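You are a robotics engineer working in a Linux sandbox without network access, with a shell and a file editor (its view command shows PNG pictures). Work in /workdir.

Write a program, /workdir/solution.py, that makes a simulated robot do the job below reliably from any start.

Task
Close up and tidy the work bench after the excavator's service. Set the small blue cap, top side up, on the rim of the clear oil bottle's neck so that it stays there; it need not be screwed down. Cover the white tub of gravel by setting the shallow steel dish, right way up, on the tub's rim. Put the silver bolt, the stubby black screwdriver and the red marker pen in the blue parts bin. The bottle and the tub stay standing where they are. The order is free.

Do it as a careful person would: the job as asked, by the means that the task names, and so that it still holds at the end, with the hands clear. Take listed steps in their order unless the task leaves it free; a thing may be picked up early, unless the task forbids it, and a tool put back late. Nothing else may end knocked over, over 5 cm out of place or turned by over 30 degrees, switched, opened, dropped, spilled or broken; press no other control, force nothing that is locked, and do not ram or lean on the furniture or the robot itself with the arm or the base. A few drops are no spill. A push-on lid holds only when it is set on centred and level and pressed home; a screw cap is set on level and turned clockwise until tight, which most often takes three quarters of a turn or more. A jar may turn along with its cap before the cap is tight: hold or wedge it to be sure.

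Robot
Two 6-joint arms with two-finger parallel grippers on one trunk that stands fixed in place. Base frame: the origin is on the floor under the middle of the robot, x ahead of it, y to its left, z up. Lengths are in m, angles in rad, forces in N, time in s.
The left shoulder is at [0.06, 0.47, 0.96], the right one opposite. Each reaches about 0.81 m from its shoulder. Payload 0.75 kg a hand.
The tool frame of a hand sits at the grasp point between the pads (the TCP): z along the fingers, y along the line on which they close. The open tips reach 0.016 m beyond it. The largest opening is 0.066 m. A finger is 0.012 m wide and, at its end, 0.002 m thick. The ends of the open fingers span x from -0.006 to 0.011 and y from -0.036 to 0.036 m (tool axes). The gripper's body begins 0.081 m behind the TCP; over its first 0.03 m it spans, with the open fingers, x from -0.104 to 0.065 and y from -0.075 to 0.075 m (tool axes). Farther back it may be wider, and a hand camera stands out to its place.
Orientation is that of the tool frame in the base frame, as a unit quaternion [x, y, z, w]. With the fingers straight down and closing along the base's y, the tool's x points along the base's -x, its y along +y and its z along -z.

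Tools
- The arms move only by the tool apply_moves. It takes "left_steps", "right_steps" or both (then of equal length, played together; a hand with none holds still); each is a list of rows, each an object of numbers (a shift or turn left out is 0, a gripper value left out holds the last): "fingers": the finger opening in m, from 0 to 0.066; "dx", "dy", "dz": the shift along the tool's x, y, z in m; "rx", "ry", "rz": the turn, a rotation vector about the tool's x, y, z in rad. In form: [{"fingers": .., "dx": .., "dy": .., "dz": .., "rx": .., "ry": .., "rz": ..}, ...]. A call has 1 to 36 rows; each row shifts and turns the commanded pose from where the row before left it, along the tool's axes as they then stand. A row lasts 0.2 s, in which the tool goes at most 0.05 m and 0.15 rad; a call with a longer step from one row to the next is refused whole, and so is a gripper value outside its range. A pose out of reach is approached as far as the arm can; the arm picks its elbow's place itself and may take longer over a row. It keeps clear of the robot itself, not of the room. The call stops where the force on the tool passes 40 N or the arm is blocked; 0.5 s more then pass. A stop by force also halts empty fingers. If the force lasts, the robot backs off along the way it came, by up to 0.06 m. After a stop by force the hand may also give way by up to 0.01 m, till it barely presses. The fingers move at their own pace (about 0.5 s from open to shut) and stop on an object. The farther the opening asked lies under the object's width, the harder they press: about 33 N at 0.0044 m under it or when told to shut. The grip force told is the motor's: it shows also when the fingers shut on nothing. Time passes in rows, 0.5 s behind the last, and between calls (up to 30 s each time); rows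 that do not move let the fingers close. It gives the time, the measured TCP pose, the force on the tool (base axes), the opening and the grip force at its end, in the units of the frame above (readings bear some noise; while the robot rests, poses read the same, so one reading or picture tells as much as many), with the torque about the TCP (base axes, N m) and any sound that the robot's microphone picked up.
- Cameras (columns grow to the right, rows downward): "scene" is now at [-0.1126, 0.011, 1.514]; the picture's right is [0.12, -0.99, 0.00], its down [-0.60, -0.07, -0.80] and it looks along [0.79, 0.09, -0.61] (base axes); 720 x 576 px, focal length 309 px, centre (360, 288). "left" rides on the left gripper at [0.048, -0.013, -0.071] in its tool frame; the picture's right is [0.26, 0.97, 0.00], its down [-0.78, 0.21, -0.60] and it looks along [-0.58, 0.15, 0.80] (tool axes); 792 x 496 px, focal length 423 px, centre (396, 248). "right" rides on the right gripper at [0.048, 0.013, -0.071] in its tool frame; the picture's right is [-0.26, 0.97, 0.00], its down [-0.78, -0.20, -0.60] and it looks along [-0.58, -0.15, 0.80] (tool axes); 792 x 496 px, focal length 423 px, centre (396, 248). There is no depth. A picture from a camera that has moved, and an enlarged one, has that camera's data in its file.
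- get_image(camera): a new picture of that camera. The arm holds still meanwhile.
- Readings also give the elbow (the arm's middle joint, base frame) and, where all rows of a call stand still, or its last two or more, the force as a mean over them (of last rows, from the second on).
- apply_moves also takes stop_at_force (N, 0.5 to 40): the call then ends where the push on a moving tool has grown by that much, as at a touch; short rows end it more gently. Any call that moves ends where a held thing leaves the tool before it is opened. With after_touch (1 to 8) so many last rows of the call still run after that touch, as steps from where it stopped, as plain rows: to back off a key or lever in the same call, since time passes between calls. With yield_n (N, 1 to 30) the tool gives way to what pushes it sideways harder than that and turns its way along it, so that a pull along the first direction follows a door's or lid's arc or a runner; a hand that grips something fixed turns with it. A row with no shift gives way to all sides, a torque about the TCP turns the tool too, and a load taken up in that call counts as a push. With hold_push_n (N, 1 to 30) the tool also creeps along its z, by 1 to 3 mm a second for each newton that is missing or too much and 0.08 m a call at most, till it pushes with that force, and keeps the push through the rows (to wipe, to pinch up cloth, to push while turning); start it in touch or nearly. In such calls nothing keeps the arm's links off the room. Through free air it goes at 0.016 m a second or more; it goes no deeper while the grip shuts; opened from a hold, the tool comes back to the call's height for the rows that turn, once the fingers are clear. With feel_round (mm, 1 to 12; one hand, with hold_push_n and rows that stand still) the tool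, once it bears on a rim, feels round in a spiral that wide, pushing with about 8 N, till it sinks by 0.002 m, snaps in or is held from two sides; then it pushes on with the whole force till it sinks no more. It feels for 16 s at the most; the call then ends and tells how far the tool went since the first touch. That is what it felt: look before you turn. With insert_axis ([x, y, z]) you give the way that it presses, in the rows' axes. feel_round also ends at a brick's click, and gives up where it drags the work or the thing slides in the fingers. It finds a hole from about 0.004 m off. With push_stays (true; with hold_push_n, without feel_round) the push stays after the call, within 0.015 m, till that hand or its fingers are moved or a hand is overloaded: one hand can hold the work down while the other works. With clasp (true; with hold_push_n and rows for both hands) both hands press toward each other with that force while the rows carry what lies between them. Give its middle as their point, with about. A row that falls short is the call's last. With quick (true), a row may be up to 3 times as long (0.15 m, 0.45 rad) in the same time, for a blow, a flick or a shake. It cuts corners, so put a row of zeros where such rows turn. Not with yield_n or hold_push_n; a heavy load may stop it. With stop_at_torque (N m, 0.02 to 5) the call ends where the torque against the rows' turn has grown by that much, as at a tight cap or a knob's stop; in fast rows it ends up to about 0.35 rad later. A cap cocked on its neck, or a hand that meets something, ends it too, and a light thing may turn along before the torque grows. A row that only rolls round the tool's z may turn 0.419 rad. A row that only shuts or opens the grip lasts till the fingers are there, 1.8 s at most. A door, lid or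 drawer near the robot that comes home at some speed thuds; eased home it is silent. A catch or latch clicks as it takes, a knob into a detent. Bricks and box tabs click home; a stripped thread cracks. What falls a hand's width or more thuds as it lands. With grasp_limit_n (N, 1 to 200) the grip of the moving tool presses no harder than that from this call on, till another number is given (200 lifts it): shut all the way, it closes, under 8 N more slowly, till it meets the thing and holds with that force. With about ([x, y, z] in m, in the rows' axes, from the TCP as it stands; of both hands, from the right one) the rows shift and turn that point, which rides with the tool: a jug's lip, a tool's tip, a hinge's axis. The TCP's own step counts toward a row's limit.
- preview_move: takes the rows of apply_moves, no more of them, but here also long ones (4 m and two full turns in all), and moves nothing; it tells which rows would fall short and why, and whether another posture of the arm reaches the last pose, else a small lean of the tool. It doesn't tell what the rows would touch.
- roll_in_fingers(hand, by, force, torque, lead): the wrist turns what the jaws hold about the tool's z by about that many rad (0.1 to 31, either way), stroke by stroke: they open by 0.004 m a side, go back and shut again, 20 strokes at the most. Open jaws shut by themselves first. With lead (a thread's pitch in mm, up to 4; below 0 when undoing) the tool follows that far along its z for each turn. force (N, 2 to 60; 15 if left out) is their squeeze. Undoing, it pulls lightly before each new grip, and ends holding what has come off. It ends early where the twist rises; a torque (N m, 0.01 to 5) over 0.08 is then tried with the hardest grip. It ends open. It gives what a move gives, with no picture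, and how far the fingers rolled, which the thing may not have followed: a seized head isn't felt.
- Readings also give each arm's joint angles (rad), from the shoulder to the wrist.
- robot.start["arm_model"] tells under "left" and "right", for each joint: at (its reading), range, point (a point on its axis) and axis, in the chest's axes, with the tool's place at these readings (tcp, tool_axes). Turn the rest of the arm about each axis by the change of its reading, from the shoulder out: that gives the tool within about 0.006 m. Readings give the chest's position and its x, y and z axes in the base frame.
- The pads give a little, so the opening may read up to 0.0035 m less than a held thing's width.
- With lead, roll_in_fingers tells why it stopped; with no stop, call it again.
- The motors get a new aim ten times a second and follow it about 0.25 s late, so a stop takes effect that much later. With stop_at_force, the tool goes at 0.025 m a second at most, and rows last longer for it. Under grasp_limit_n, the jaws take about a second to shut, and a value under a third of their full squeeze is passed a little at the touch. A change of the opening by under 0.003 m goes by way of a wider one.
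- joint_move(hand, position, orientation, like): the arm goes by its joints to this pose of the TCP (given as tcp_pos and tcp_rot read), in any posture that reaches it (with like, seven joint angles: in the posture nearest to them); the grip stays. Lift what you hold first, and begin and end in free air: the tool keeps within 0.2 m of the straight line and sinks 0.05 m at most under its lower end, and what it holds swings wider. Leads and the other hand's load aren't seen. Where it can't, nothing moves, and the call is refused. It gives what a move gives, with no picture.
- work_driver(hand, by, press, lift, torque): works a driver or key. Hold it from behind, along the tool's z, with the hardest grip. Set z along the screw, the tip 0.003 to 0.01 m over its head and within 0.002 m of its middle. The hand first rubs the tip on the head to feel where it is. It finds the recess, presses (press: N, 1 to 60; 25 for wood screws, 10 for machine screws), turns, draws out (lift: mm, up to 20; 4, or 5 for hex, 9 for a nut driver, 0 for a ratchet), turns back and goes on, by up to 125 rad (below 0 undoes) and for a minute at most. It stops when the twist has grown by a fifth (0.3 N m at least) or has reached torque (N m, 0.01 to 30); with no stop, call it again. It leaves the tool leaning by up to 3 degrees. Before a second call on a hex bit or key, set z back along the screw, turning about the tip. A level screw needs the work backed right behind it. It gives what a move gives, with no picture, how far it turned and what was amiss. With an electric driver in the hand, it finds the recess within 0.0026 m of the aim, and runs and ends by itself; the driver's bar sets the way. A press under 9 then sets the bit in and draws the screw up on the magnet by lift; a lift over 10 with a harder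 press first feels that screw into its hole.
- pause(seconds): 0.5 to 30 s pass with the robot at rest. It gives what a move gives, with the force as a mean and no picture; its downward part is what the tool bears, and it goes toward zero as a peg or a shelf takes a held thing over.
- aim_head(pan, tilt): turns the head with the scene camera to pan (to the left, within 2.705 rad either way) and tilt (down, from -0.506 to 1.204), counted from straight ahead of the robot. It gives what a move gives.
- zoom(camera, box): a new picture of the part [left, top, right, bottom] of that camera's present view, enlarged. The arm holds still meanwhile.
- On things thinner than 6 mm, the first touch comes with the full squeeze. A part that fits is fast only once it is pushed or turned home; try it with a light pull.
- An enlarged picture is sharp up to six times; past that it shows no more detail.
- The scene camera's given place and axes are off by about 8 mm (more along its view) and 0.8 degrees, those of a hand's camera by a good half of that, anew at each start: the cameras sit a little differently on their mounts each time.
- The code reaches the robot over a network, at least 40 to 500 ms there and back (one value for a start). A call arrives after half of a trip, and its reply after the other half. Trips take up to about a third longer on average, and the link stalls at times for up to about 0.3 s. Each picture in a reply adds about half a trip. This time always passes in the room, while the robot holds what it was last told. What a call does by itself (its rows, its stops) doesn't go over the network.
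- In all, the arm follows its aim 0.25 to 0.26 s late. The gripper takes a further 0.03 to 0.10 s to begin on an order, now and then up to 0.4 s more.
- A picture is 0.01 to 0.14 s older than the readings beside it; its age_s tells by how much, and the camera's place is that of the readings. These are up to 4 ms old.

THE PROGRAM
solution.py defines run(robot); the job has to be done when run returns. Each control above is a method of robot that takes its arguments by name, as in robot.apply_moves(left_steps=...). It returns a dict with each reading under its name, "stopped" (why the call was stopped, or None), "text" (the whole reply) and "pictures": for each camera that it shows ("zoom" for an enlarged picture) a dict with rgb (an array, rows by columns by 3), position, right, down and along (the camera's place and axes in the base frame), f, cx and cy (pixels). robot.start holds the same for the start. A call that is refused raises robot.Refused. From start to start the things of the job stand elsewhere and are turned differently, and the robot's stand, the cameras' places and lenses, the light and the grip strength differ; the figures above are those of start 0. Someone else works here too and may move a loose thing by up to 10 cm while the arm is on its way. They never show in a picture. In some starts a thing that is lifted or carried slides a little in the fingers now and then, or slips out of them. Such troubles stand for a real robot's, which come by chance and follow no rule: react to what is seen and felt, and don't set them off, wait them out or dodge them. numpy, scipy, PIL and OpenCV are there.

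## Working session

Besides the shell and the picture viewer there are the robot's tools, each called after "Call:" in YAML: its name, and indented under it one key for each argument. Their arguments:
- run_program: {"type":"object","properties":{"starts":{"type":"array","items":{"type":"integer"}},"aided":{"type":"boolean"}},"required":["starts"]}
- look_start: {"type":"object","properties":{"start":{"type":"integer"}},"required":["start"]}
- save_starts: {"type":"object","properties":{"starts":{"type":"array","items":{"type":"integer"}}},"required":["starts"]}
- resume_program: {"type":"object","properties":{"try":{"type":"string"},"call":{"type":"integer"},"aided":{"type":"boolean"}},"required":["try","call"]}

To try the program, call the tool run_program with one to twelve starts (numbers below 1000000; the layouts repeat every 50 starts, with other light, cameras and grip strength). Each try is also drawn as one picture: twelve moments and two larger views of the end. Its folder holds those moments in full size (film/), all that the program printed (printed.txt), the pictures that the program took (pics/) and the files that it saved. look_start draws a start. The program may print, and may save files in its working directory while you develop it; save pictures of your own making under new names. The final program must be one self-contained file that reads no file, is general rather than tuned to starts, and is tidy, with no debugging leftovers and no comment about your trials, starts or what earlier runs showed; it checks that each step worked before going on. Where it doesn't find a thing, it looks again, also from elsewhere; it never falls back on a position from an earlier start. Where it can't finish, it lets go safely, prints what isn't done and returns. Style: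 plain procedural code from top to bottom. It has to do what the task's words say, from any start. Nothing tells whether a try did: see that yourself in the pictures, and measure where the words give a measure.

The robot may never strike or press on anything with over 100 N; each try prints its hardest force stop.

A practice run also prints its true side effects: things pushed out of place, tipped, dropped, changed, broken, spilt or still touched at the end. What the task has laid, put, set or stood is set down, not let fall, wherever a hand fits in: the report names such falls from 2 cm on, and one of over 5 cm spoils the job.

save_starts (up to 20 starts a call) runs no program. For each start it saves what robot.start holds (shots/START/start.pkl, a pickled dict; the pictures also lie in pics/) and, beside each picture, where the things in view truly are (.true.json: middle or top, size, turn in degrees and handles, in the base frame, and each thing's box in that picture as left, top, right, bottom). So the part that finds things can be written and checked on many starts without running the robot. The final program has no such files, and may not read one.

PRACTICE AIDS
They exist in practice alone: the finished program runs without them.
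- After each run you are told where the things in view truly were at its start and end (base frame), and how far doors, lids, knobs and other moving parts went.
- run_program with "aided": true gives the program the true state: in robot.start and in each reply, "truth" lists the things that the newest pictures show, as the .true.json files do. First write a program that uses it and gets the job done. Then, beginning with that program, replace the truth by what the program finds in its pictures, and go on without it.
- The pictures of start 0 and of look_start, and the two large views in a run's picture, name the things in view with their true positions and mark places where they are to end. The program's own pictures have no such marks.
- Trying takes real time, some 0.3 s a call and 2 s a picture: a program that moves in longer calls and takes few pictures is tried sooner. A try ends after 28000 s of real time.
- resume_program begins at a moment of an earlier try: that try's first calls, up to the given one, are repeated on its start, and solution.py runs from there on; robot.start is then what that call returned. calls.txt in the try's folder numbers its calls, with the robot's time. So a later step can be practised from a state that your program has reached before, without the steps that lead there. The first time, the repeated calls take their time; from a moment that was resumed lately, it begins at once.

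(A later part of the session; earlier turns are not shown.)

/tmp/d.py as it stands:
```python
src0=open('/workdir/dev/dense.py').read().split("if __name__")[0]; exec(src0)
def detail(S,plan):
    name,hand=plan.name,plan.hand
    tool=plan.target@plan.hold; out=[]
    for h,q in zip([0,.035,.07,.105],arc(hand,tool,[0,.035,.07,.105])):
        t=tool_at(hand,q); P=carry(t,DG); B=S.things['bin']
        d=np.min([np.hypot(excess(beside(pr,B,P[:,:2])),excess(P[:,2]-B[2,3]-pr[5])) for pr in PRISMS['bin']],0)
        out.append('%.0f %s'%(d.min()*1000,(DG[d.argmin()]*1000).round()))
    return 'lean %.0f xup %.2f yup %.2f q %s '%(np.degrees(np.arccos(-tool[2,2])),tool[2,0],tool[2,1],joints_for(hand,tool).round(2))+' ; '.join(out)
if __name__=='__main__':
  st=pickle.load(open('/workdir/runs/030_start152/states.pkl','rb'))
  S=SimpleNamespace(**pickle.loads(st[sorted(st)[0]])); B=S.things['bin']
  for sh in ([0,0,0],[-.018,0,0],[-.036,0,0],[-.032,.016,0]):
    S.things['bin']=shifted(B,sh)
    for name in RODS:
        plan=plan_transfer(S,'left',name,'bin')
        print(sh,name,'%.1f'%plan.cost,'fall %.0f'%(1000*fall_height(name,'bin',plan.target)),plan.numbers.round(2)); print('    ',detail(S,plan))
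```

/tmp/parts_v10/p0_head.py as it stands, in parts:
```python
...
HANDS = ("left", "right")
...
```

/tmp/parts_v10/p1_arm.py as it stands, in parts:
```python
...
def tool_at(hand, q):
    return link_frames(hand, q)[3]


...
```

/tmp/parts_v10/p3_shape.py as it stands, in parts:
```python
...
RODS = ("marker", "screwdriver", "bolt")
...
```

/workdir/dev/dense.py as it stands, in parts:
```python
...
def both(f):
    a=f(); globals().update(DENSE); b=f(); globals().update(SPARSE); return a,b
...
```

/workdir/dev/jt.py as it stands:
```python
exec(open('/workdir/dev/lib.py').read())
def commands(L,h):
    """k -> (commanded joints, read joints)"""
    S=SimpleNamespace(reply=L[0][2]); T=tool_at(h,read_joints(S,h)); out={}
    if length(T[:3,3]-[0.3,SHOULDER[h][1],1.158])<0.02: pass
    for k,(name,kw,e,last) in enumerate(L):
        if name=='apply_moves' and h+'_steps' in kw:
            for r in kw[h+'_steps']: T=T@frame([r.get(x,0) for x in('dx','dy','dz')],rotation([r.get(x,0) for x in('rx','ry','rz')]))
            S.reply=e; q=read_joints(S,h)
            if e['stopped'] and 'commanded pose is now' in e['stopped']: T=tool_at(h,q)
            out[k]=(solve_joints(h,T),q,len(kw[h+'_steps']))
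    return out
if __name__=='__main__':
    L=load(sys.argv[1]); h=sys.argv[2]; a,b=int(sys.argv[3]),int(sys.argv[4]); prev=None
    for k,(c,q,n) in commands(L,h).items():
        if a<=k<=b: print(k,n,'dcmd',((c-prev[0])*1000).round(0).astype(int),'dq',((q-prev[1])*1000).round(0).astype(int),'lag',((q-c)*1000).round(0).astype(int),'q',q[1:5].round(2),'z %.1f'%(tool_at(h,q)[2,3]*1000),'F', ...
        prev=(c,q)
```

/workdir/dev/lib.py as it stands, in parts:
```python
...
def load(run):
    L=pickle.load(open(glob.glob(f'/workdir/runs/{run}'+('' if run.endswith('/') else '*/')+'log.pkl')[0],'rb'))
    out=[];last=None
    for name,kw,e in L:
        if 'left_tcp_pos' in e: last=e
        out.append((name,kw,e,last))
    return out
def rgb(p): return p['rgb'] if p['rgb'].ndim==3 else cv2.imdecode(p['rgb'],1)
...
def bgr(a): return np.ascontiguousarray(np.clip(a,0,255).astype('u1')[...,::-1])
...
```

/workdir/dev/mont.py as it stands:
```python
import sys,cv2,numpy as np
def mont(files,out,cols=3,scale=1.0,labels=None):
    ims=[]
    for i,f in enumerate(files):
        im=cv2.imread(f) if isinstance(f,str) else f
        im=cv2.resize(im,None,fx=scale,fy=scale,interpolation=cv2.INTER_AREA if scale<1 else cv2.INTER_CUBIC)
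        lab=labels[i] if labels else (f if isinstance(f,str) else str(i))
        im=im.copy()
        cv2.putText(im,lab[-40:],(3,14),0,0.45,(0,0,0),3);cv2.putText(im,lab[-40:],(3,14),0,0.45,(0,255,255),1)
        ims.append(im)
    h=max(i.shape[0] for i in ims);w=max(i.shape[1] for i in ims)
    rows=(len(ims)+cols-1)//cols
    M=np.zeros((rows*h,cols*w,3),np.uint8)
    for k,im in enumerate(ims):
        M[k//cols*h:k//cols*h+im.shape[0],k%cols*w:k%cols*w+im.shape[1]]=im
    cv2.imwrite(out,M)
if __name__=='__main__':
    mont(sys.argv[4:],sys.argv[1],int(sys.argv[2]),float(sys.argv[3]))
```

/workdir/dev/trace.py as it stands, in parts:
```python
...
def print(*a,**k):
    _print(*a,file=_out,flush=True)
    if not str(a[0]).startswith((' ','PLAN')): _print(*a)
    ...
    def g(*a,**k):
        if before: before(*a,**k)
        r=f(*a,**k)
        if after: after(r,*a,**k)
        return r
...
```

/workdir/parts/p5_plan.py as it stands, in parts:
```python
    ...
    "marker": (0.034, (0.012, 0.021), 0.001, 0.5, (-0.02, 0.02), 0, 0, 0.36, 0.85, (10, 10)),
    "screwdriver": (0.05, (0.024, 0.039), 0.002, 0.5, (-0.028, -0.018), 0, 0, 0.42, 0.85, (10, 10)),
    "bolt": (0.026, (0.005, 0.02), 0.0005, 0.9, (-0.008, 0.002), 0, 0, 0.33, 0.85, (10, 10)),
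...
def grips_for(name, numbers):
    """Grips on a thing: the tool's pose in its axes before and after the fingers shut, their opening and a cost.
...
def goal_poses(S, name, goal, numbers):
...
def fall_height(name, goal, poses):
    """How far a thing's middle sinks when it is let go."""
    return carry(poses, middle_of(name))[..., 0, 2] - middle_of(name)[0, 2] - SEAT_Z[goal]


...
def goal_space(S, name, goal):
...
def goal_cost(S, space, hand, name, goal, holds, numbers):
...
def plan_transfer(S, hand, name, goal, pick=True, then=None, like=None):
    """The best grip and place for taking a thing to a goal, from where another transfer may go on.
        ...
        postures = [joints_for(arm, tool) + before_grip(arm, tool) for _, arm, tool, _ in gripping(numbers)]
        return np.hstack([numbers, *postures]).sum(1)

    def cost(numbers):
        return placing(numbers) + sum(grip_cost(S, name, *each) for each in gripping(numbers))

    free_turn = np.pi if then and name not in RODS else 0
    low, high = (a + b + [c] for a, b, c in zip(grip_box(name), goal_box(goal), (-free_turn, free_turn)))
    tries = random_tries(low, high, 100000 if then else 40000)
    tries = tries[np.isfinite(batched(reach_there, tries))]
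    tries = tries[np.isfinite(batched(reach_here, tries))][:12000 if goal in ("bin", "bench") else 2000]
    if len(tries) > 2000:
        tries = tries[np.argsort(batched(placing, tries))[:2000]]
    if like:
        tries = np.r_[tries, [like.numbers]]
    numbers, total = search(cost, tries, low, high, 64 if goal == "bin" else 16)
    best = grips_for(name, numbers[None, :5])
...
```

```bash
cd /workdir && cat > /tmp/e.py <<'E'
exec(open('/tmp/d.py').read().split("if __name__=='__main__'")[0].replace('split("if __name__")','split("if __nam"+"e__")'))
import time
st=pickle.load(open('/workdir/runs/030_start152/states.pkl','rb'))
S=SimpleNamespace(**pickle.loads(st[sorted(st)[0]])); B=S.things['bin']
def ev(name,n):
    n=np.array([n+[0]]); g=grips_for(name,n[:,:5]); sp=goal_space(S,name,'bin')
    plan=SimpleNamespace(name=name,hand='left',hold=g.hold[0],target=goal_poses(S,name,'bin',n[:,5:11])[0],numbers=n[0])
    print(name,both(lambda:goal_cost(S,sp,'left',name,'bin',g.hold,n[:,5:11])[0]),detail(S,plan)); return plan
def job(a):
    name,seed=a
    globals()['random_tries']=lambda low,high,count:np.random.default_rng(seed).uniform(low, high, (count, len(low)))
    t=time.time(); plan=plan_transfer(S,'left',name,'bin',pick=False)
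    return '%s %d %.1fs %.1f fall %.0f %s\n     %s'%(name,seed,time.time()-t,plan.cost,1000*fall_height(name,'bin',plan.target),plan.numbers.round(2),detail(S,plan)[:110])
ev('screwdriver',[0.13,0.14,-0.28,0.5,-0.028,0.026,0.019,-1.357,0.551,0.231,0.022])
ev('bolt',[-0.42,0.96,-0.83,0.32,-0.008,-0.022,0.034,-1.539,0.078,-0.161,0.012])
import multiprocessing as mp
with mp.Pool(2) as P:
    for o in P.imap(job,[(n,s) for n in RODS for s in range(8)]): print(o)
E
python3 /tmp/e.py
```

```text
screwdriver (np.float64(nan), np.float64(nan)) lean 43 xup -0.45 yup -0.51 q [nan nan nan nan nan nan] nan [-24. -75. -98.] ; nan [-24. -75. -98.] ; nan [-24. -75. -98.] ; nan [-24. -75. -98.]
bolt (np.float64(nan), np.float64(nan)) lean 39 xup -0.62 yup -0.08 q [nan nan nan nan nan nan] nan [-24. -75. -98.] ; nan [-24. -75. -98.] ; nan [-24. -75. -98.] ; nan [-24. -75. -98.]
marker 0 1.9s 24.3 fall 37 [ 0.56  0.45  0.02  0.09  0.02 -0.01  0.    1.57 -0.08 -0.56  0.    0.  ]
     lean 34 xup 0.55 yup 0.07 q [-0.45  0.88  0.6   0.13  1.08  2.78] 9 [ -26.  -24. -100.] ; 23 [-18. -75. -76.] 
marker 1 1.9s 39.6 fall 35 [-0.82 -0.99 -0.03  0.21 -0.    0.01  0.01 -1.51  0.24  0.5   0.    0.  ]
     lean 30 xup 0.46 yup 0.21 q [-0.43  0.93  0.52 -0.05  1.17  2.82] 1 [ -27.  -24. -103.] ; 15 [-22. -75. -88.] 
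marker 2 1.7s 67.6 fall 28 [ 0.21  0.05  0.25  0.63  0.01  0.03  0.    1.52 -0.26 -0.34  0.01  0.  ]
     lean 35 xup 0.55 yup 0.15 q [-0.48  0.91  0.58  0.04  1.03  2.8 ] 0 [ -28.  -24. -106.] ; 16 [-24. -75. -96.] 
marker 3 2.0s 31.1 fall 31 [ 0.47 -0.22  0.11 -0.34 -0.01 -0.03  0.01 -1.59 -0.04  0.47  0.    0.  ]
     lean 33 xup 0.55 yup -0.03 q [-0.46  0.89  0.61  0.25  1.11  2.74] 2 [ -27.   24. -103.] ; 18 [-18. -75. -76.]
marker 4 1.4s 32.9 fall 33 [-0.44 -0.85  0.18 -0.79 -0.02 -0.03  0.   -1.55  0.21  0.4   0.01  0.  ]
     lean 33 xup 0.55 yup -0.00 q [-0.46  0.87  0.63  0.23  1.1   2.71] 4 [-24. -75. -96.] ; 20 [-18. -75. -76.] ; 
marker 5 1.7s 24.8 fall 36 [-0.43 -0.89  0.01  0.36 -0.01 -0.01  0.01 -1.61  0.07  0.53  0.    0.  ]
     lean 31 xup 0.51 yup 0.06 q [-0.45  0.91  0.54  0.1   1.16  2.83] 7 [-22.  75. -88.] ; 22 [-18. -75. -76.] ; 5
marker 6 1.4s 65.5 fall 38 [-0.09  0.09 -0.07 -0.23  0.01 -0.05  0.    1.51  0.14 -0.57  0.    0.  ]
     lean 30 xup 0.48 yup -0.11 q [-0.46  0.92  0.51  0.29  1.28  2.77] 1 [-18. -69. -76.] ; 23 [-18.  75. -76.] ; 
marker 7 1.4s 43.3 fall 39 [-0.09 -0.46  0.11 -0.19 -0.01  0.04  0.   -1.51  0.26  0.43  0.01  0.  ]
     lean 35 xup 0.52 yup 0.24 q [-0.48  0.94  0.5  -0.02  1.09  2.74] 1 [ -26.  -24. -100.] ; 14 [-22. -75. -88.] 
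screwdriver 0 1.3s 25.3 fall 34 [-0.4  -0.63  0.04  0.93 -0.03 -0.01 -0.   -1.61 -0.29  0.54  0.01  0.  ]
     lean 33 xup 0.54 yup 0.06 q [-0.45  0.89  0.59  0.12  1.1   2.82] 8 [-22.  75. -88.] ; 23 [-18. -75. -76.] ; 5
screwdriver 1 1.3s 25.0 fall 34 [ 0.33 -0.79  0.21  0.78 -0.02 -0.01 -0.01 -1.59 -0.13  0.31  0.03  0.  ]
     lean 31 xup 0.50 yup 0.10 q [-0.44  0.92  0.52  0.07  1.17  2.82] 8 [ -26.  -24. -100.] ; 20 [-18. -75. -76.] 
screwdriver 2 1.3s 25.2 fall 36 [ 0.13  1.   -0.1  -0.82 -0.02 -0.03  0.03  1.59  0.31 -0.67  0.03  0.  ]
     lean 33 xup 0.54 yup -0.03 q [-0.47  0.89  0.58  0.27  1.17  2.69] 6 [-22. -75. -88.] ; 28 [-18. -75. -76.] ; 
screwdriver 3 1.4s 30.2 fall 26 [-0.35 -0.39  0.23 -0.86 -0.03 -0.02 -0.   -1.58  0.3   0.33  0.02  0.  ]
     lean 33 xup 0.54 yup -0.00 q [-0.45  0.9   0.6   0.21  1.12  2.75] 1 [ -27.   24. -103.] ; 15 [-18. -75. -76.]
screwdriver 4 1.3s 23.3 fall 33 [-0.16  0.6   0.13 -0.44 -0.03  0.01  0.03 -0.9   0.58  0.61  0.01  0.  ]
     lean 41 xup -0.47 yup -0.45 q [-0.41  0.96  0.51 -0.    0.96 -0.76] 4 [  28.   32. -125.] ; 10 [ 24.  75. -98.
screwdriver 5 1.3s 24.3 fall 32 [ 0.47 -0.49  0.21 -0.93 -0.03 -0.   -0.01 -1.61  0.43  0.35  0.02  0.  ]
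     lean 32 xup 0.53 yup 0.06 q [-0.45  0.9   0.56  0.11  1.13  2.81] 8 [ -26.  -24. -100.] ; 21 [-18. -75. -76.] 
screwdriver 6 1.3s 25.9 fall 34 [-0.59 -0.76  0.05  0.86 -0.03 -0.01 -0.   -1.6  -0.23  0.52  0.01  0.  ]
     lean 33 xup 0.54 yup 0.06 q [-0.45  0.9   0.57  0.11  1.11  2.81] 8 [ -26.  -24. -100.] ; 23 [-18. -75. -76.] 
screwdriver 7 1.3s 29.6 fall 23 [ 0.14 -0.14 -0.01  0.85 -0.02 -0.01 -0.01 -1.5  -0.12  0.47  0.01  0.  ]
     lean 28 xup 0.45 yup 0.15 q [-0.42  0.92  0.54  0.01  1.19  2.79] 1 [ -27.  -24. -103.] ; 8 [-18. -75. -76.] ;
bolt 0 1.3s 34.7 fall 33 [ 0.05 -0.33  0.35  0.88 -0.   -0.01  0.01 -1.53 -0.08  0.15  0.03  0.  ]
     lean 31 xup 0.48 yup 0.17 q [-0.43  0.9   0.58  0.03  1.13  2.75] 2 [ -27.  -24. -103.] ; 11 [-18. -75. -76.] 
bolt 1 1.3s 27.7 fall 37 [-0.17  0.83  0.77 -0.85 -0.   -0.02  0.01  1.56  0.23  0.24  0.03  0.  ]
     lean 30 xup 0.51 yup 0.00 q [-0.46  0.92  0.52  0.18  1.2   2.77] 6 [-23.  75. -93.] ; 23 [-18. -75. -76.] ; 5
bolt 2 1.3s 33.9 fall 33 [-0.33  0.95  0.53 -0.72 -0.   -0.01  0.    1.47 -0.03  0.05  0.03  0.  ]
     lean 29 xup 0.45 yup 0.17 q [-0.41  0.89  0.59 -0.05  1.16  2.88] 2 [ -26.  -24. -100.] ; 10 [-18. -75. -76.] 
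bolt 3 1.2s 32.6 fall 32 [ 0.2  -0.78  0.07 -0.61 -0.01 -0.01  0.01 -1.51  0.22  0.43  0.02  0.  ]
     lean 30 xup 0.48 yup 0.14 q [-0.43  0.9   0.59  0.05  1.14  2.78] 1 [ -27.  -24. -103.] ; 9 [-18. -75. -76.] ;
bolt 4 1.6s 32.2 fall 27 [ 0.49 -0.71  0.85 -1.    0.   -0.02  0.01 -1.57  0.33 -0.31  0.02  0.  ]
     lean 31 xup 0.51 yup 0.00 q [-0.45  0.92  0.56  0.19  1.17  2.76] 1 [ -27.  -24. -103.] ; 14 [-18. -75. -76.] 
bolt 5 1.3s 33.6 fall 31 [ 0.25  0.85  0.47 -0.98 -0.   -0.02  0.01  1.56  0.21 -0.05  0.03  0.  ]
     lean 31 xup 0.50 yup 0.11 q [-0.43  0.89  0.6   0.08  1.12  2.77] 1 [ -27.  -24. -103.] ; 10 [-18. -75. -76.] 
bolt 6 1.7s 32.7 fall 33 [-0.11 -0.58  0.67  0.52 -0.01 -0.02  0.01 -1.58  0.02 -0.14  0.03  0.  ]
     lean 31 xup 0.51 yup 0.04 q [-0.45  0.91  0.58  0.16  1.15  2.76] 1 [ -27.  -24. -103.] ; 13 [-18. -75. -76.] 
bolt 7 1.3s 33.4 fall 31 [ 0.4   0.36  0.62  0.97  0.   -0.01  0.01  1.56 -0.41  0.1   0.03  0.  ]
     lean 30 xup 0.50 yup 0.09 q [-0.43  0.89  0.59  0.09  1.13  2.77] 1 [ -27.  -24. -103.] ; 10 [-18. -75. -76.] 
```

```bash
cd /workdir && cat parts/p4_track.py
```

```text
# ---------------------------------------------------------------- keeping track of the things
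# S.things holds the poses of the things that are known and not in a hand.

LARGE = ("bin", "tub", "bottle", "dish")
EXPECTED, SEEN_IN_HAND, SURE_IN_HAND = 0.07, 0.63, 0.72
# How far off centre, how high and how tilted a thing may be on its rim.
SEATED = {"cap": (0.005, 0.006, 0.16), "dish": (0.012, 0.004, 0.06)}
PAD = np.array([0.003, 0.0, 0.01])
# How far a gripped thing may be shifted and turned about the middle of the pads: along its side, across it and upward.
LOOSENESS = {"cap": np.array([0.008, 0.002, 0.006, 0.08, 0.2, 0.08]),
             "dish": np.array([0.002, 0.001, 0.006, 0.08, 0.2, 0.03])}


def others(S, *names):
    return {other: pose for other, pose in S.things.items() if other not in names}


def support(S, name):
    """The goal of a thing if the thing lies in or on it, else the bench."""
    goal = GOALS.get(name)
    if name not in S.things or goal not in S.things:
        return "bench"
    place = (np.linalg.inv(S.things[goal]) @ S.things[name])[:3, 3]
    if goal == "bin":
        return goal if (np.abs(place[:2]) < BIN_HALF).all() else "bench"
    return goal if length(place[:2]) < 0.04 and place[2] > 0.04 else "bench"


def is_done(S, name):
    """Whether a thing lies in the bin, or has been set level and centred in its rim."""
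    goal = support(S, name)
    if goal in ("bench", "bin"):
        return goal == "bin"
    pose = S.things[name]
    errors = length((pose - S.things[goal])[:2, 3]), pose[2, 3] - SEAT_Z[goal], length(pose[:2, 2])
    return name not in S.dropped and np.less(errors, SEATED[name]).all()


def note(S, name, pose):
    """Record where a thing is; what lies in the bin goes along with it."""
    for rod in [rod for rod in RODS if support(S, rod) == name]:
        S.things[rod] = pose @ np.linalg.inv(S.things[name]) @ S.things[rod]
    S.things[name] = pose


def displacement(name, pose, other):
    """How far a thing's middle, or one of its ends, lies from where it does in another pose."""
    ends = np.array([[-0.5, 0, 0], [0.5, 0, 0]]) * size_of(name) * (name in RODS + ("bin",))
    return length(carry(pose, ends) - carry(other, ends)).max()


def expect(S, view, name, freedom=None):
    """Fit a thing where it is known to be; tells whether it is there, and whether it is surely gone."""
    def distance(pose):
        return length(pose[:2, 3] - view.camera.pose[:2, 3])

    nearer = {other: pose for other, pose in others(S, name, support(S, name)).items()
              if distance(pose) < distance(S.things[name]) and support(S, other) != "bin" or support(S, other) == name}
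    fit = fit_pose(screened(view, nearer), name, S.things[name], bench_freedom(name) if freedom is None else freedom)
    in_sight = fit.share > 0.3 and eye_of(view, fit.pose)[2] > size_of(name)[2] + 0.025
    fit.there = in_sight and fit.score > SEEN_FROM[name] - EXPECTED
    fit.gone = in_sight and not fit.there
    return fit


def track(S, view, name, freedom=None):
    """Better a thing's pose from a view; False if the view shows that it is gone."""
    fit = expect(S, view, name, freedom)
    if fit.there:
        note(S, name, fit.pose)
    return not fit.gone


def find(S, views, name, places, good, within=None, guesses=()):
    """Search views for a thing at some places and poses, and record the best of the good fits."""
    found = []
    for view in views:
        clear = screened(view, {} if name in LARGE else others(S, name, within))
        near = places[length(places - view.camera.pose[:3, 3]) < (0.5 if view.hand else np.inf)]
        rough = [*guesses, *rough_poses(clear, name, near, 6)]
        fits = [fit_pose(clear, name, pose, bench_freedom(name)) for pose in rough]
        found += [(fit, clear) for fit in fits if good(fit)]
    if found:
        fit, clear = max(found, key=lambda pair: pair[0].merit)
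        note(S, name, turn_bin_round(clear, fit.pose, S.things.get(name, fit.pose)) if name == "bin" else fit.pose)
    return bool(found)


def find_on_bench(S, views, name):
    """Search the front part of the bench, where the arms reach, for a thing."""
    places = np.stack(grid(np.arange(0.2, 0.85, STEP[name]), np.arange(-0.75, 0.65, STEP[name]), [BENCH_Z]), -1)
    depth = 0.45 if name in LARGE else 0.4
    places = places[map_value(S.map.bench, places) & ~map_value(S.map.bench, places - [depth, 0, 0])]
    return find(S, views, name, places,
                lambda fit: fit.share > 0.65 and fit.score > SEEN_FROM[name] and (name in LARGE or fit.on_bench > 0.65))


def find_in_bin(S, view):
    """Search the bin's floor for the small parts; those that are not seen there are forgotten."""
    expected = {rod: S.things.pop(rod) for rod in RODS if support(S, rod) == "bin"}
    # On the blue floor, steel stands out by its colour as much as by its brightness.
    view = SimpleNamespace(**{**vars(view), "tone": view.tone - view.tone[..., 1:2] * np.float32([1, 0, 0])})
    for rod in [rod for rod in RODS if rod not in S.things]:
        xs, ys = (np.arange(-half, half, STEP[rod]) for half in BIN_INSIDE)
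        floor = carry(S.things["bin"], np.stack(grid(xs, ys, [SEAT_Z["bin"] - BENCH_Z]), -1))
        least = SEEN_FROM[rod] + (-EXPECTED if rod in expected else EXPECTED)
        guesses = [standing(*expected[rod][:2, 3], yaw_of(expected[rod]), SEAT_Z["bin"])] if rod in expected else []
        find(S, [view], rod, floor, lambda fit: fit.share > 0.3 and fit.score > least, "bin", guesses)


def find_on_rim(S, view, name):
    """Look for the dish or the cap on its rim, level or cocked."""
    goal, clear = GOALS[name], screened(view, {})
    seat = standing(*S.things[goal][:2, 3], 0, SEAT_Z[goal])
    pivot, freedom = 0.6 * size_of(name)[0] * UP, np.diag([0.008, 0.008, 0.006, 0.15, 0.15, 0])[:5]
    tilts = np.r_[0.2 * heading(np.arange(6) * np.pi / 3), 0.4 * heading(np.arange(10) * np.pi / 5)]
    guesses = [seat] + [seat @ frame(pivot + 0.004 * UP, rotation(tilt)) @ frame(-pivot, np.eye(3)) for tilt in tilts]
    fit = max((fit_pose(clear, name, guess, freedom) for guess in guesses), key=lambda fit: fit.merit)
    if fit.share > 0.3 and fit.score > SEEN_FROM[name]:
        note(S, name, fit.pose)
    else:
        S.things.pop(name, None)


def see_load(S, view, plan):
    """Measure how a thing sits in the fingers; gives its pose, and whether it was made out."""
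    name, tool = plan.name, view.camera.pose @ np.linalg.inv(mount_of(plan.hand, S.calibration))
    clear = view if name == "cap" else screened(view, {})

    def fitted(hold, scale):
        side, pad = unit(np.cross(hold[:3, 1], UP)), carry(hold, PAD[None])[0]
        axes = np.array([side, hold[:3, 1], np.cross(side, hold[:3, 1])])
        slides = np.r_[np.c_[axes, 0 * axes], np.c_[np.cross(pad, axes), axes]]
        return fit_pose(clear, name, tool @ np.linalg.inv(hold), slides * scale * LOOSENESS[name][:, None])

    fit = fitted(plan.hold, 1)
    if fit.score < SURE_IN_HAND:
        slips = [shifted(plan.hold, slide * size_of(name)[2] * UP) @ frame(PAD, turn(1, pivot)) @ frame(-PAD, np.eye(3))
                 for slide in (0, 0.2, 0.4, 0.6) for pivot in (-0.6, -0.3, 0, 0.3, 0.6)]
        fit = max([fitted(slip, 1) for slip in slips], key=lambda other: other.score * (other.share > 0.18))
    fit = fitted(np.linalg.inv(fit.pose) @ tool, 0.5)
    seen = fit.share > 0.18 and fit.score > SEEN_IN_HAND
    if seen:
        plan.hold = np.linalg.inv(fit.pose) @ tool
        S.load = carry(np.linalg.inv(plan.hold), surface_points(name))
    return tool @ np.linalg.inv(plan.hold), seen
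```

```bash
cd /workdir && cat > /tmp/l.py <<'E'
exec(open('/workdir/dev/jt.py').read().split("if __name__")[0])
def job(d):
    run=d.split('/')[-2]+'/'; L=load(run); out=[]
    for h in HANDS:
        prev=None
        for k,(c,q,n) in commands(L,h).items():
            if prev is not None:
                dc=c-prev[0]; fing=any('fingers' in r for r in L[k][1][h+'_steps'])
                big=np.abs(dc[1])>0.022 and not (np.abs(np.delete(dc,1)).max()<0.0012 and abs(dc[1])<0.03)
                if not fing and (q-c)[1]<-0.012 and big: out.append((run,h[0],k,round(1000*(q-c)[1]),round(1000*dc[1]),round(q[2],2),round(tool_at(h,q)[2,3],3)))
            prev=(c,q)
    return out
import multiprocessing as mp
runs=sorted(sum([glob.glob(f'/workdir/runs/{a}*/log.pkl') for a in ('023','024','028','029','030')],[]))
with mp.Pool(2) as P:
    for o in P.imap(job,runs):
        if o: print(o[0][0],len(o),[x[1:] for x in o[:8]])
E
python3 /tmp/l.py | sed 's/np.float64//g'
```

```text
028_start117/ 30 [('l', 72, -14, 100, (1.61), (0.964)), ('l', 149, -12, 26, (1.34), (1.097)), ('l', 187, -22, 806, (0.77), (1.117)), ('l', 191, -23, 106, (1.44), (1.17)), ('l', 193, -16, 404, (0.97), (1.168)), ('l', 224, -15, 1019, (0.92), (0.986)), ('l', 225, -15, 61, (0.91), (0.948)), ('l', 227, -14, 106, (0.76), (0.935))]
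028_start118/ 4 [('l', 168, -14, 62, (1.74), (0.944)), ('l', 217, -13, 89, (1.4), (0.942)), ('l', 229, -13, 114, (1.91), (1.079)), ('l', 232, -12, 267, (1.9), (0.987))]
028_start119/ 1 [('r', 23, -13, 84, (1.44), (1.173))]
028_start120/ 1 [('l', 173, -14, 41, (1.0), (1.164))]
028_start121/ 1 [('r', 27, -15, 328, (0.61), (1.169))]
028_start124/ 7 [('l', 46, -15, 349, (2.05), (0.969)), ('l', 49, -14, 111, (2.16), (0.94)), ('r', 28, -15, 329, (0.61), (1.165)), ('r', 259, -20, 302, (1.96), (0.96)), ('r', 263, -13, 37, (1.93), (0.937)), ('r', 278, -14, 344, (0.88), (1.142)), ('r', 281, -18, 37, (0.88), (1.125))]
028_start126/ 2 [('l', 12, -13, 83, (1.44), (1.172)), ('l', 47, -14, 92, (1.76), (0.941))]
029_start127/ 4 [('l', 60, -14, 101, (1.52), (1.109)), ('l', 136, -17, 546, (0.97), (1.192)), ('l', 181, -14, 266, (1.09), (0.972)), ('r', 23, -16, 84, (1.46), (1.167))]
029_start128/ 1 [('r', 23, -14, 85, (1.44), (1.172))]
029_start131/ 10 [('l', 12, -16, 103, (1.45), (1.17)), ('l', 93, -12, 507, (1.36), (1.051)), ('l', 96, -12, 67, (1.38), (0.965)), ('l', 124, -13, 114, (1.18), (1.154)), ('l', 155, -16, 40, (1.03), (1.078)), ('l', 166, -17, 410, (1.72), (0.997)), ('l', 185, -14, 117, (1.69), (1.069)), ('l', 215, -14, 936, (1.01), (1.006))]
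029_start132/ 1 [('r', 327, -13, 36, (1.14), (1.159))]
029_start137/ 8 [('r', 25, -14, 93, (1.44), (1.17)), ('r', 27, -13, 391, (1.01), (1.169)), ('r', 248, -17, 33, (1.25), (1.156)), ('r', 261, -18, 611, (0.6), (1.242)), ('r', 262, -14, 607, (0.6), (0.962)), ('r', 285, -14, 76, (1.85), (1.124)), ('r', 398, -13, 82, (1.43), (1.194)), ('r', 457, -14, 110, (1.44), (1.159))]
030_start134/ 1 [('l', 207, -15, 46, (0.88), (1.145))]
030_start139/ 1 [('r', 230, -12, 84, (1.39), (0.944))]
030_start150/ 1 [('l', 199, -12, 126, (1.16), (1.43))]
030_start151/ 2 [('l', 45, -12, 106, (2.2), (0.961)), ('r', 238, -13, 273, (2.04), (0.958))]
030_start152/ 157 [('l', 75, -22, 143, (0.95), (0.984)), ('l', 78, -60, 51, (0.95), (0.974)), ('l', 80, -64, 64, (0.95), (0.975)), ('l', 94, -18, 915, (0.84), (1.107)), ('l', 95, -17, 59, (0.84), (1.066)), ('l', 98, -33, 131, (0.84), (0.99)), ('l', 101, -105, 59, (0.84), (0.986)), ('l', 103, -72, 90, (0.81), (0.986))]
030_start153/ 1 [('r', 23, -14, 90, (1.44), (1.17))]
030_start157/ 8 [('l', 12, -13, 96, (1.44), (1.17)), ('l', 49, -12, 72, (1.97), (0.937)), ('l', 61, -17, 294, (1.63), (1.144)), ('l', 162, -15, 266, (1.84), (0.988)), ('l', 167, -13, 77, (1.83), (0.957)), ('l', 223, -22, 57, (0.81), (1.138)), ('r', 240, -12, 42, (2.01), (0.955)), ('r', 241, -13, 44, (2.02), (0.938))]
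030_start158/ 4 [('l', 93, -13, 101, (1.97), (0.961)), ('l', 105, -12, 227, (2.02), (1.001)), ('l', 106, -16, 59, (2.1), (0.963)), ('l', 172, -15, 94, (1.05), (1.124))]
030_start159/ 6 [('l', 171, -13, 136, (1.13), (1.071)), ('l', 190, -29, 40, (0.87), (1.18)), ('r', 23, -16, 111, (1.44), (1.171)), ('r', 25, -14, 393, (1.01), (1.168)), ('r', 239, -13, 157, (1.37), (1.142)), ('r', 286, -17, 43, (1.09), (1.165))]
```

```bash
cd /workdir && grep -n "dish" runs/030_start153/trace.txt | cut -c1-170 | head -50; grep -nE "^ +(15[5-9]|16[0-9]|17[0-9]|18[0-9]) |PLAN.*bolt" runs/030_start159/trace.txt | cut -c1-170; python3 dev/jt.py 030_start159/ left 155 172
```

```text
4:    41 find dish 1 None err [ 3.9 -3.5  0. ] yaw 0 tilt 0/0 0.73/1.00/0.6* | 0.35/1.00/0.3 | 0.33/1.00/0.2
82:PLAN 195 dish right tub 2.9 [ 0.4   0.2   0.67  0.03  0.    0.    0.   -0.99  0.    0.    0.    0.  ] T[dish 0.520 0.060 0.921 yaw -90 tilt 0 @195]
83:   199 expect dish right sc 0.73 sh 0.39 there err [ 4.3 -4.3  0. ] yaw 0 tilt 0/0
85:   203 lower left 0.3 T[dish 0.520 0.060 0.921 yaw -90 tilt 0 @203] 
87:   205 expect dish right sc 0.67 sh 0.42 there err [ 3.8 -4.3  0. ] yaw 0 tilt 0/0
88:   208 lower left -0.4 T[dish 0.520 0.060 0.921 yaw -90 tilt 0 @208] 
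89:   211 load dish False sc 0.80 sh 0.11 err [ 7.  -2.8 -4.6] yaw 0 tilt 3/6 gap 0.0047 [-24.1  56.4  44.1]
90:   216 load dish True sc 0.64 sh 0.22 err [ 13.7  -6.1 -23.7] yaw 0 tilt 9/7 gap 0.0046 [-28.1  55.6  63.4]
93:   225 lower left 0.1 T[dish 0.487 -0.106 1.037 yaw -151 tilt 3 @225] T[tub 0.493 -0.106 0.943 yaw -25 tilt 0 @225]
95:   239 lower left 0.3 T[dish 0.488 -0.102 1.002 yaw -151 tilt 6 @239] T[tub 0.493 -0.106 0.943 yaw -25 tilt 0 @239]
96:Trying again: the dish does not come to rest where it should.
97:   251 survey ['marker', 'screwdriver', 'bolt'] missing ['dish'] cpu 83 MB 449 t 376.3
98:   252 load dish False sc 0.55 sh 0.21 err [  8.7  -5.  -25. ] yaw 0 tilt 36/37 gap 0.0046 [-28.1  55.6  63.4]
99:   255 load dish True sc 0.70 sh 0.20 err [  9.8  -5.3 -20.7] yaw 0 tilt 5/1 gap 0.0046 [-26.2  56.8  60.5]
102:   265 lower left -3.5 T[dish 0.486 -0.106 1.032 yaw -143 tilt 3 @265] T[tub 0.493 -0.106 0.943 yaw -25 tilt 0 @265]
104:   275 lower left 0.7 T[dish 0.489 -0.102 1.002 yaw -143 tilt 6 @275] T[tub 0.493 -0.106 0.943 yaw -25 tilt 0 @275]
105:Trying again: the dish does not come to rest where it should.
106:   287 survey ['marker', 'screwdriver', 'bolt'] missing ['dish'] cpu 88 MB 449 t 424.7
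107:   288 load dish False sc 0.57 sh 0.21 err [  7.2  -3.8 -21.3] yaw 0 tilt 34/37 gap 0.0045 [-26.2  56.8  60.5]
108:   291 load dish True sc 0.68 sh 0.20 err [  5.6  -4.5 -14. ] yaw 0 tilt 6/1 gap 0.0043 [-26.1  55.3  52.5]
111:   296 lower left -0.0 T[dish 0.490 -0.108 1.023 yaw -140 tilt 3 @296] T[tub 0.493 -0.106 0.943 yaw -25 tilt 0 @296]
113:   301 lower left 13.5 T[dish 0.494 -0.106 1.002 yaw -140 tilt 6 @301] T[tub 0.493 -0.106 0.943 yaw -25 tilt 0 @301]
114:   303 let go T[dish 0.494 -0.107 0.996 yaw -140 tilt 0 @303] T[tub 0.493 -0.106 0.943 yaw -25 tilt 0 @303]
115:   307 on rim dish err [ 1.4 -2.6 -1.7] yaw 0 tilt 2/0 True T[dish 0.494 -0.107 0.996 yaw -140 tilt 0 @307] T[tub 0.493 -0.106 0.943 yaw -25 tilt 0 @307]
117:   317 survey ['marker', 'screwdriver', 'bolt', 'dish'] missing [] cpu 96 MB 449 t 468.0
148:   374 survey ['marker', 'screwdriver', 'bolt', 'dish', 'cap'] missing [] cpu 107 MB 449 t 530.9
53:PLAN 140 bolt left bin 10.2 [-0.67  0.   -0.85  0.9  -0.01  0.06 -0.02  2.01 -0.29 -0.44  0.    0.  ] T[bolt 0.366 -0.187 0.909 yaw 164 tilt 0 @140]
59:   163 lower left 0.7 T[bolt 0.366 -0.187 0.909 yaw 164 tilt 0 @163] 
63:   167 miss 14
64:   167 held bolt err [ 0.6  0.9 -1.8] yaw -0 tilt 2/2 gap 0.0087
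65:   167 placing [ 0.068 -0.021  2.049 -0.379 -0.404  0.002] fall 13
68:   169 miss 22
69:   171 held bolt err [ 1.9  1.3 -3.2] yaw -0 tilt 30/31 gap 0.0087
70:   172 expect bin None sc 0.81 sh 0.95 there err [-0.2  0.1  0.5] yaw -0 tilt 0/0
71:   173 aim [-0.4  0.5] above 130.8
72:   175 expect bin None sc 0.80 sh 0.82 there err [-0.2  0.1  0.5] yaw -0 tilt 0/0
73:   176 aim [-0.8  1.1] above 49.0
74:   179 lower left 0.6 T[bolt 0.553 0.123 0.936 yaw 118 tilt 32 @179] T[bin 0.488 0.147 0.962 yaw 91 tilt 0 @179]
75:   181 aim [-0.3 -0.4] above 8.6
76:   185 lower left 0.4 T[bolt 0.554 0.122 0.927 yaw 118 tilt 32 @185] T[bin 0.488 0.147 0.962 yaw 91 tilt 0 @185]
77:   187 let go T[bolt 0.567 0.142 0.909 yaw 142 tilt 172 @187] T[bin 0.488 0.147 0.962 yaw 91 tilt 0 @187]
155 2 dcmd [0 3 0 0 0 0] dq [-1  0  1  3 -3  6] lag [-4  0  7 17  1 -1] q [1.01 0.62 0.47 0.79] z 917.7 F [-4.3, 6.6, 5.3]
156 2 dcmd [0 3 0 0 0 0] dq [ 0  1 -2 -1  1  1] lag [-4 -2  5 17  2 -1] q [1.01 0.62 0.47 0.79] z 917.7 F [-0.2, -2.7, 9.0]
157 2 dcmd [0 3 0 0 0 0] dq [ 1  1 -1 -2 -5  0] lag [-4 -4  5 15 -3  0] q [1.01 0.62 0.47 0.78] z 917.7 F [2.3, -10.5, 10.2]
158 2 dcmd [0 3 0 0 0 0] dq [ 0  1 -2  0  2 -1] lag [-3 -6  3 15 -1 -2] q [1.01 0.61 0.47 0.78] z 917.7 F [-10.9, 29.9, 2.7]
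159 2 dcmd [0 3 0 0 0 0] dq [ 0  2 -5 -3  3  1] lag [-3 -6 -2 12  2 -1] q [1.01 0.61 0.47 0.79] z 917.7 F [-3.6, 9.8, 6.7]
160 2 dcmd [0 3 0 0 0 0] dq [-1  1 -1  3 -1 -2] lag [-4 -9 -2 15  1 -3] q [1.01 0.61 0.47 0.79] z 917.6 F [-3.3, 7.9, 8.5]
161 2 dcmd [0 3 0 0 0 0] dq [ 0 -1  3  3 -3 -1] lag [ -4 -13   2  18  -1  -4] q [1.01 0.61 0.47 0.79] z 917.6 F [-7.2, 16.0, 9.5]
162 2 dcmd [0 3 0 0 0 0] dq [ 0  1 -2 -3  0 11] lag [ -4 -15   0  15  -1   7] q [1.01 0.61 0.47 0.79] z 917.5 F [-10.6, 26.1, 8.5]
163 2 dcmd [0 3 0 0 0 0] dq [ 0  1 -1  0  0  0] lag [ -4 -17   0  14  -1   7] q [1.02 0.61 0.47 0.79] z 917.4 F [-13.2, 31.7, 9.8]
164 3 dcmd [-10 -10  -9  31   0   8] dq [-6  7 -9 17  1  1] lag [0 0 0 0 0 0] q [1.02 0.6  0.49 0.79] z 916.9 F [0.9, -5.8, -0.9]
165 3 dcmd [0 0 0 0 0 0] dq [ 4 -2  7 -7 -6 -3] lag [ 4 -2  7 -7 -6 -3] q [1.02 0.61 0.48 0.78] z 915.6 F [9.6, -30.7, 3.2]
166 5 dcmd [  6 -27   4 -11   5  -2] dq [  2 -25  -3  -4  11   0] lag [0 0 0 0 0 0] q [0.99 0.61 0.48 0.79] z 933.7 F [-11.6, 34.2, -2.2]
167 4 dcmd [ -3 -14   8   5 -14  -2] dq [ -3 -14   8   5 -14  -2] lag [0 0 0 0 0 0] q [0.98 0.61 0.48 0.78] z 942.2 F [-11.4, 29.8, -2.5]
168 4 dcmd [  1 -21  -3  -4  -3   1] dq [  1 -21  -3  -4  -3   1] lag [0 0 0 0 0 0] q [0.96 0.61 0.48 0.78] z 958.7 F [1.2, -7.5, 6.3]
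169 3 dcmd [  0 -13  16   2   7   2] dq [  0 -13  16   2   7   2] lag [0 0 0 0 0 0] q [0.95 0.63 0.48 0.78] z 960.2 F [-5.8, 18.0, -1.4]
170 11 dcmd [ 640 -673  496 -646  182 1648] dq [ 652 -644  505 -674  166 1667] lag [ 12  29  10 -28 -16  19] q [ 0.3   1.13 -0.19  0.95] z 1127.0 F [20.3, -14.0, 7.8]
171 5 dcmd [  3 136 -11   3   9  -6] dq [ 0 95  0 -3  3 -2] lag [  9 -13  21 -34 -21  24] q [ 0.4   1.13 -0.2   0.95] z 1070.8 F [-2.9, 0.3, 2.3]
```

```bash
cd /workdir && python3 - <<'E'
exec(open('/workdir/dev/lib.py').read())
ims=[]
for run in ('030_start152/','030_start153/','030_start159/'):
    L=load(run)
    ks=[k for k,e in enumerate(L) if e[0]=='get_image' and 'inspect' in str(e[1].get('tag'))][:1]+[k for k,e in enumerate(L) if e[1].get('tag')=='glance bin'][:1]
    ims+=[cv2.resize(bgr(rgb(list(L[k][2]['pictures'].values())[0])),(720,500)) for k in ks]
mont(ims,'/workdir/view/m.png',2,0.8)
E
```

```text
(no output)
```

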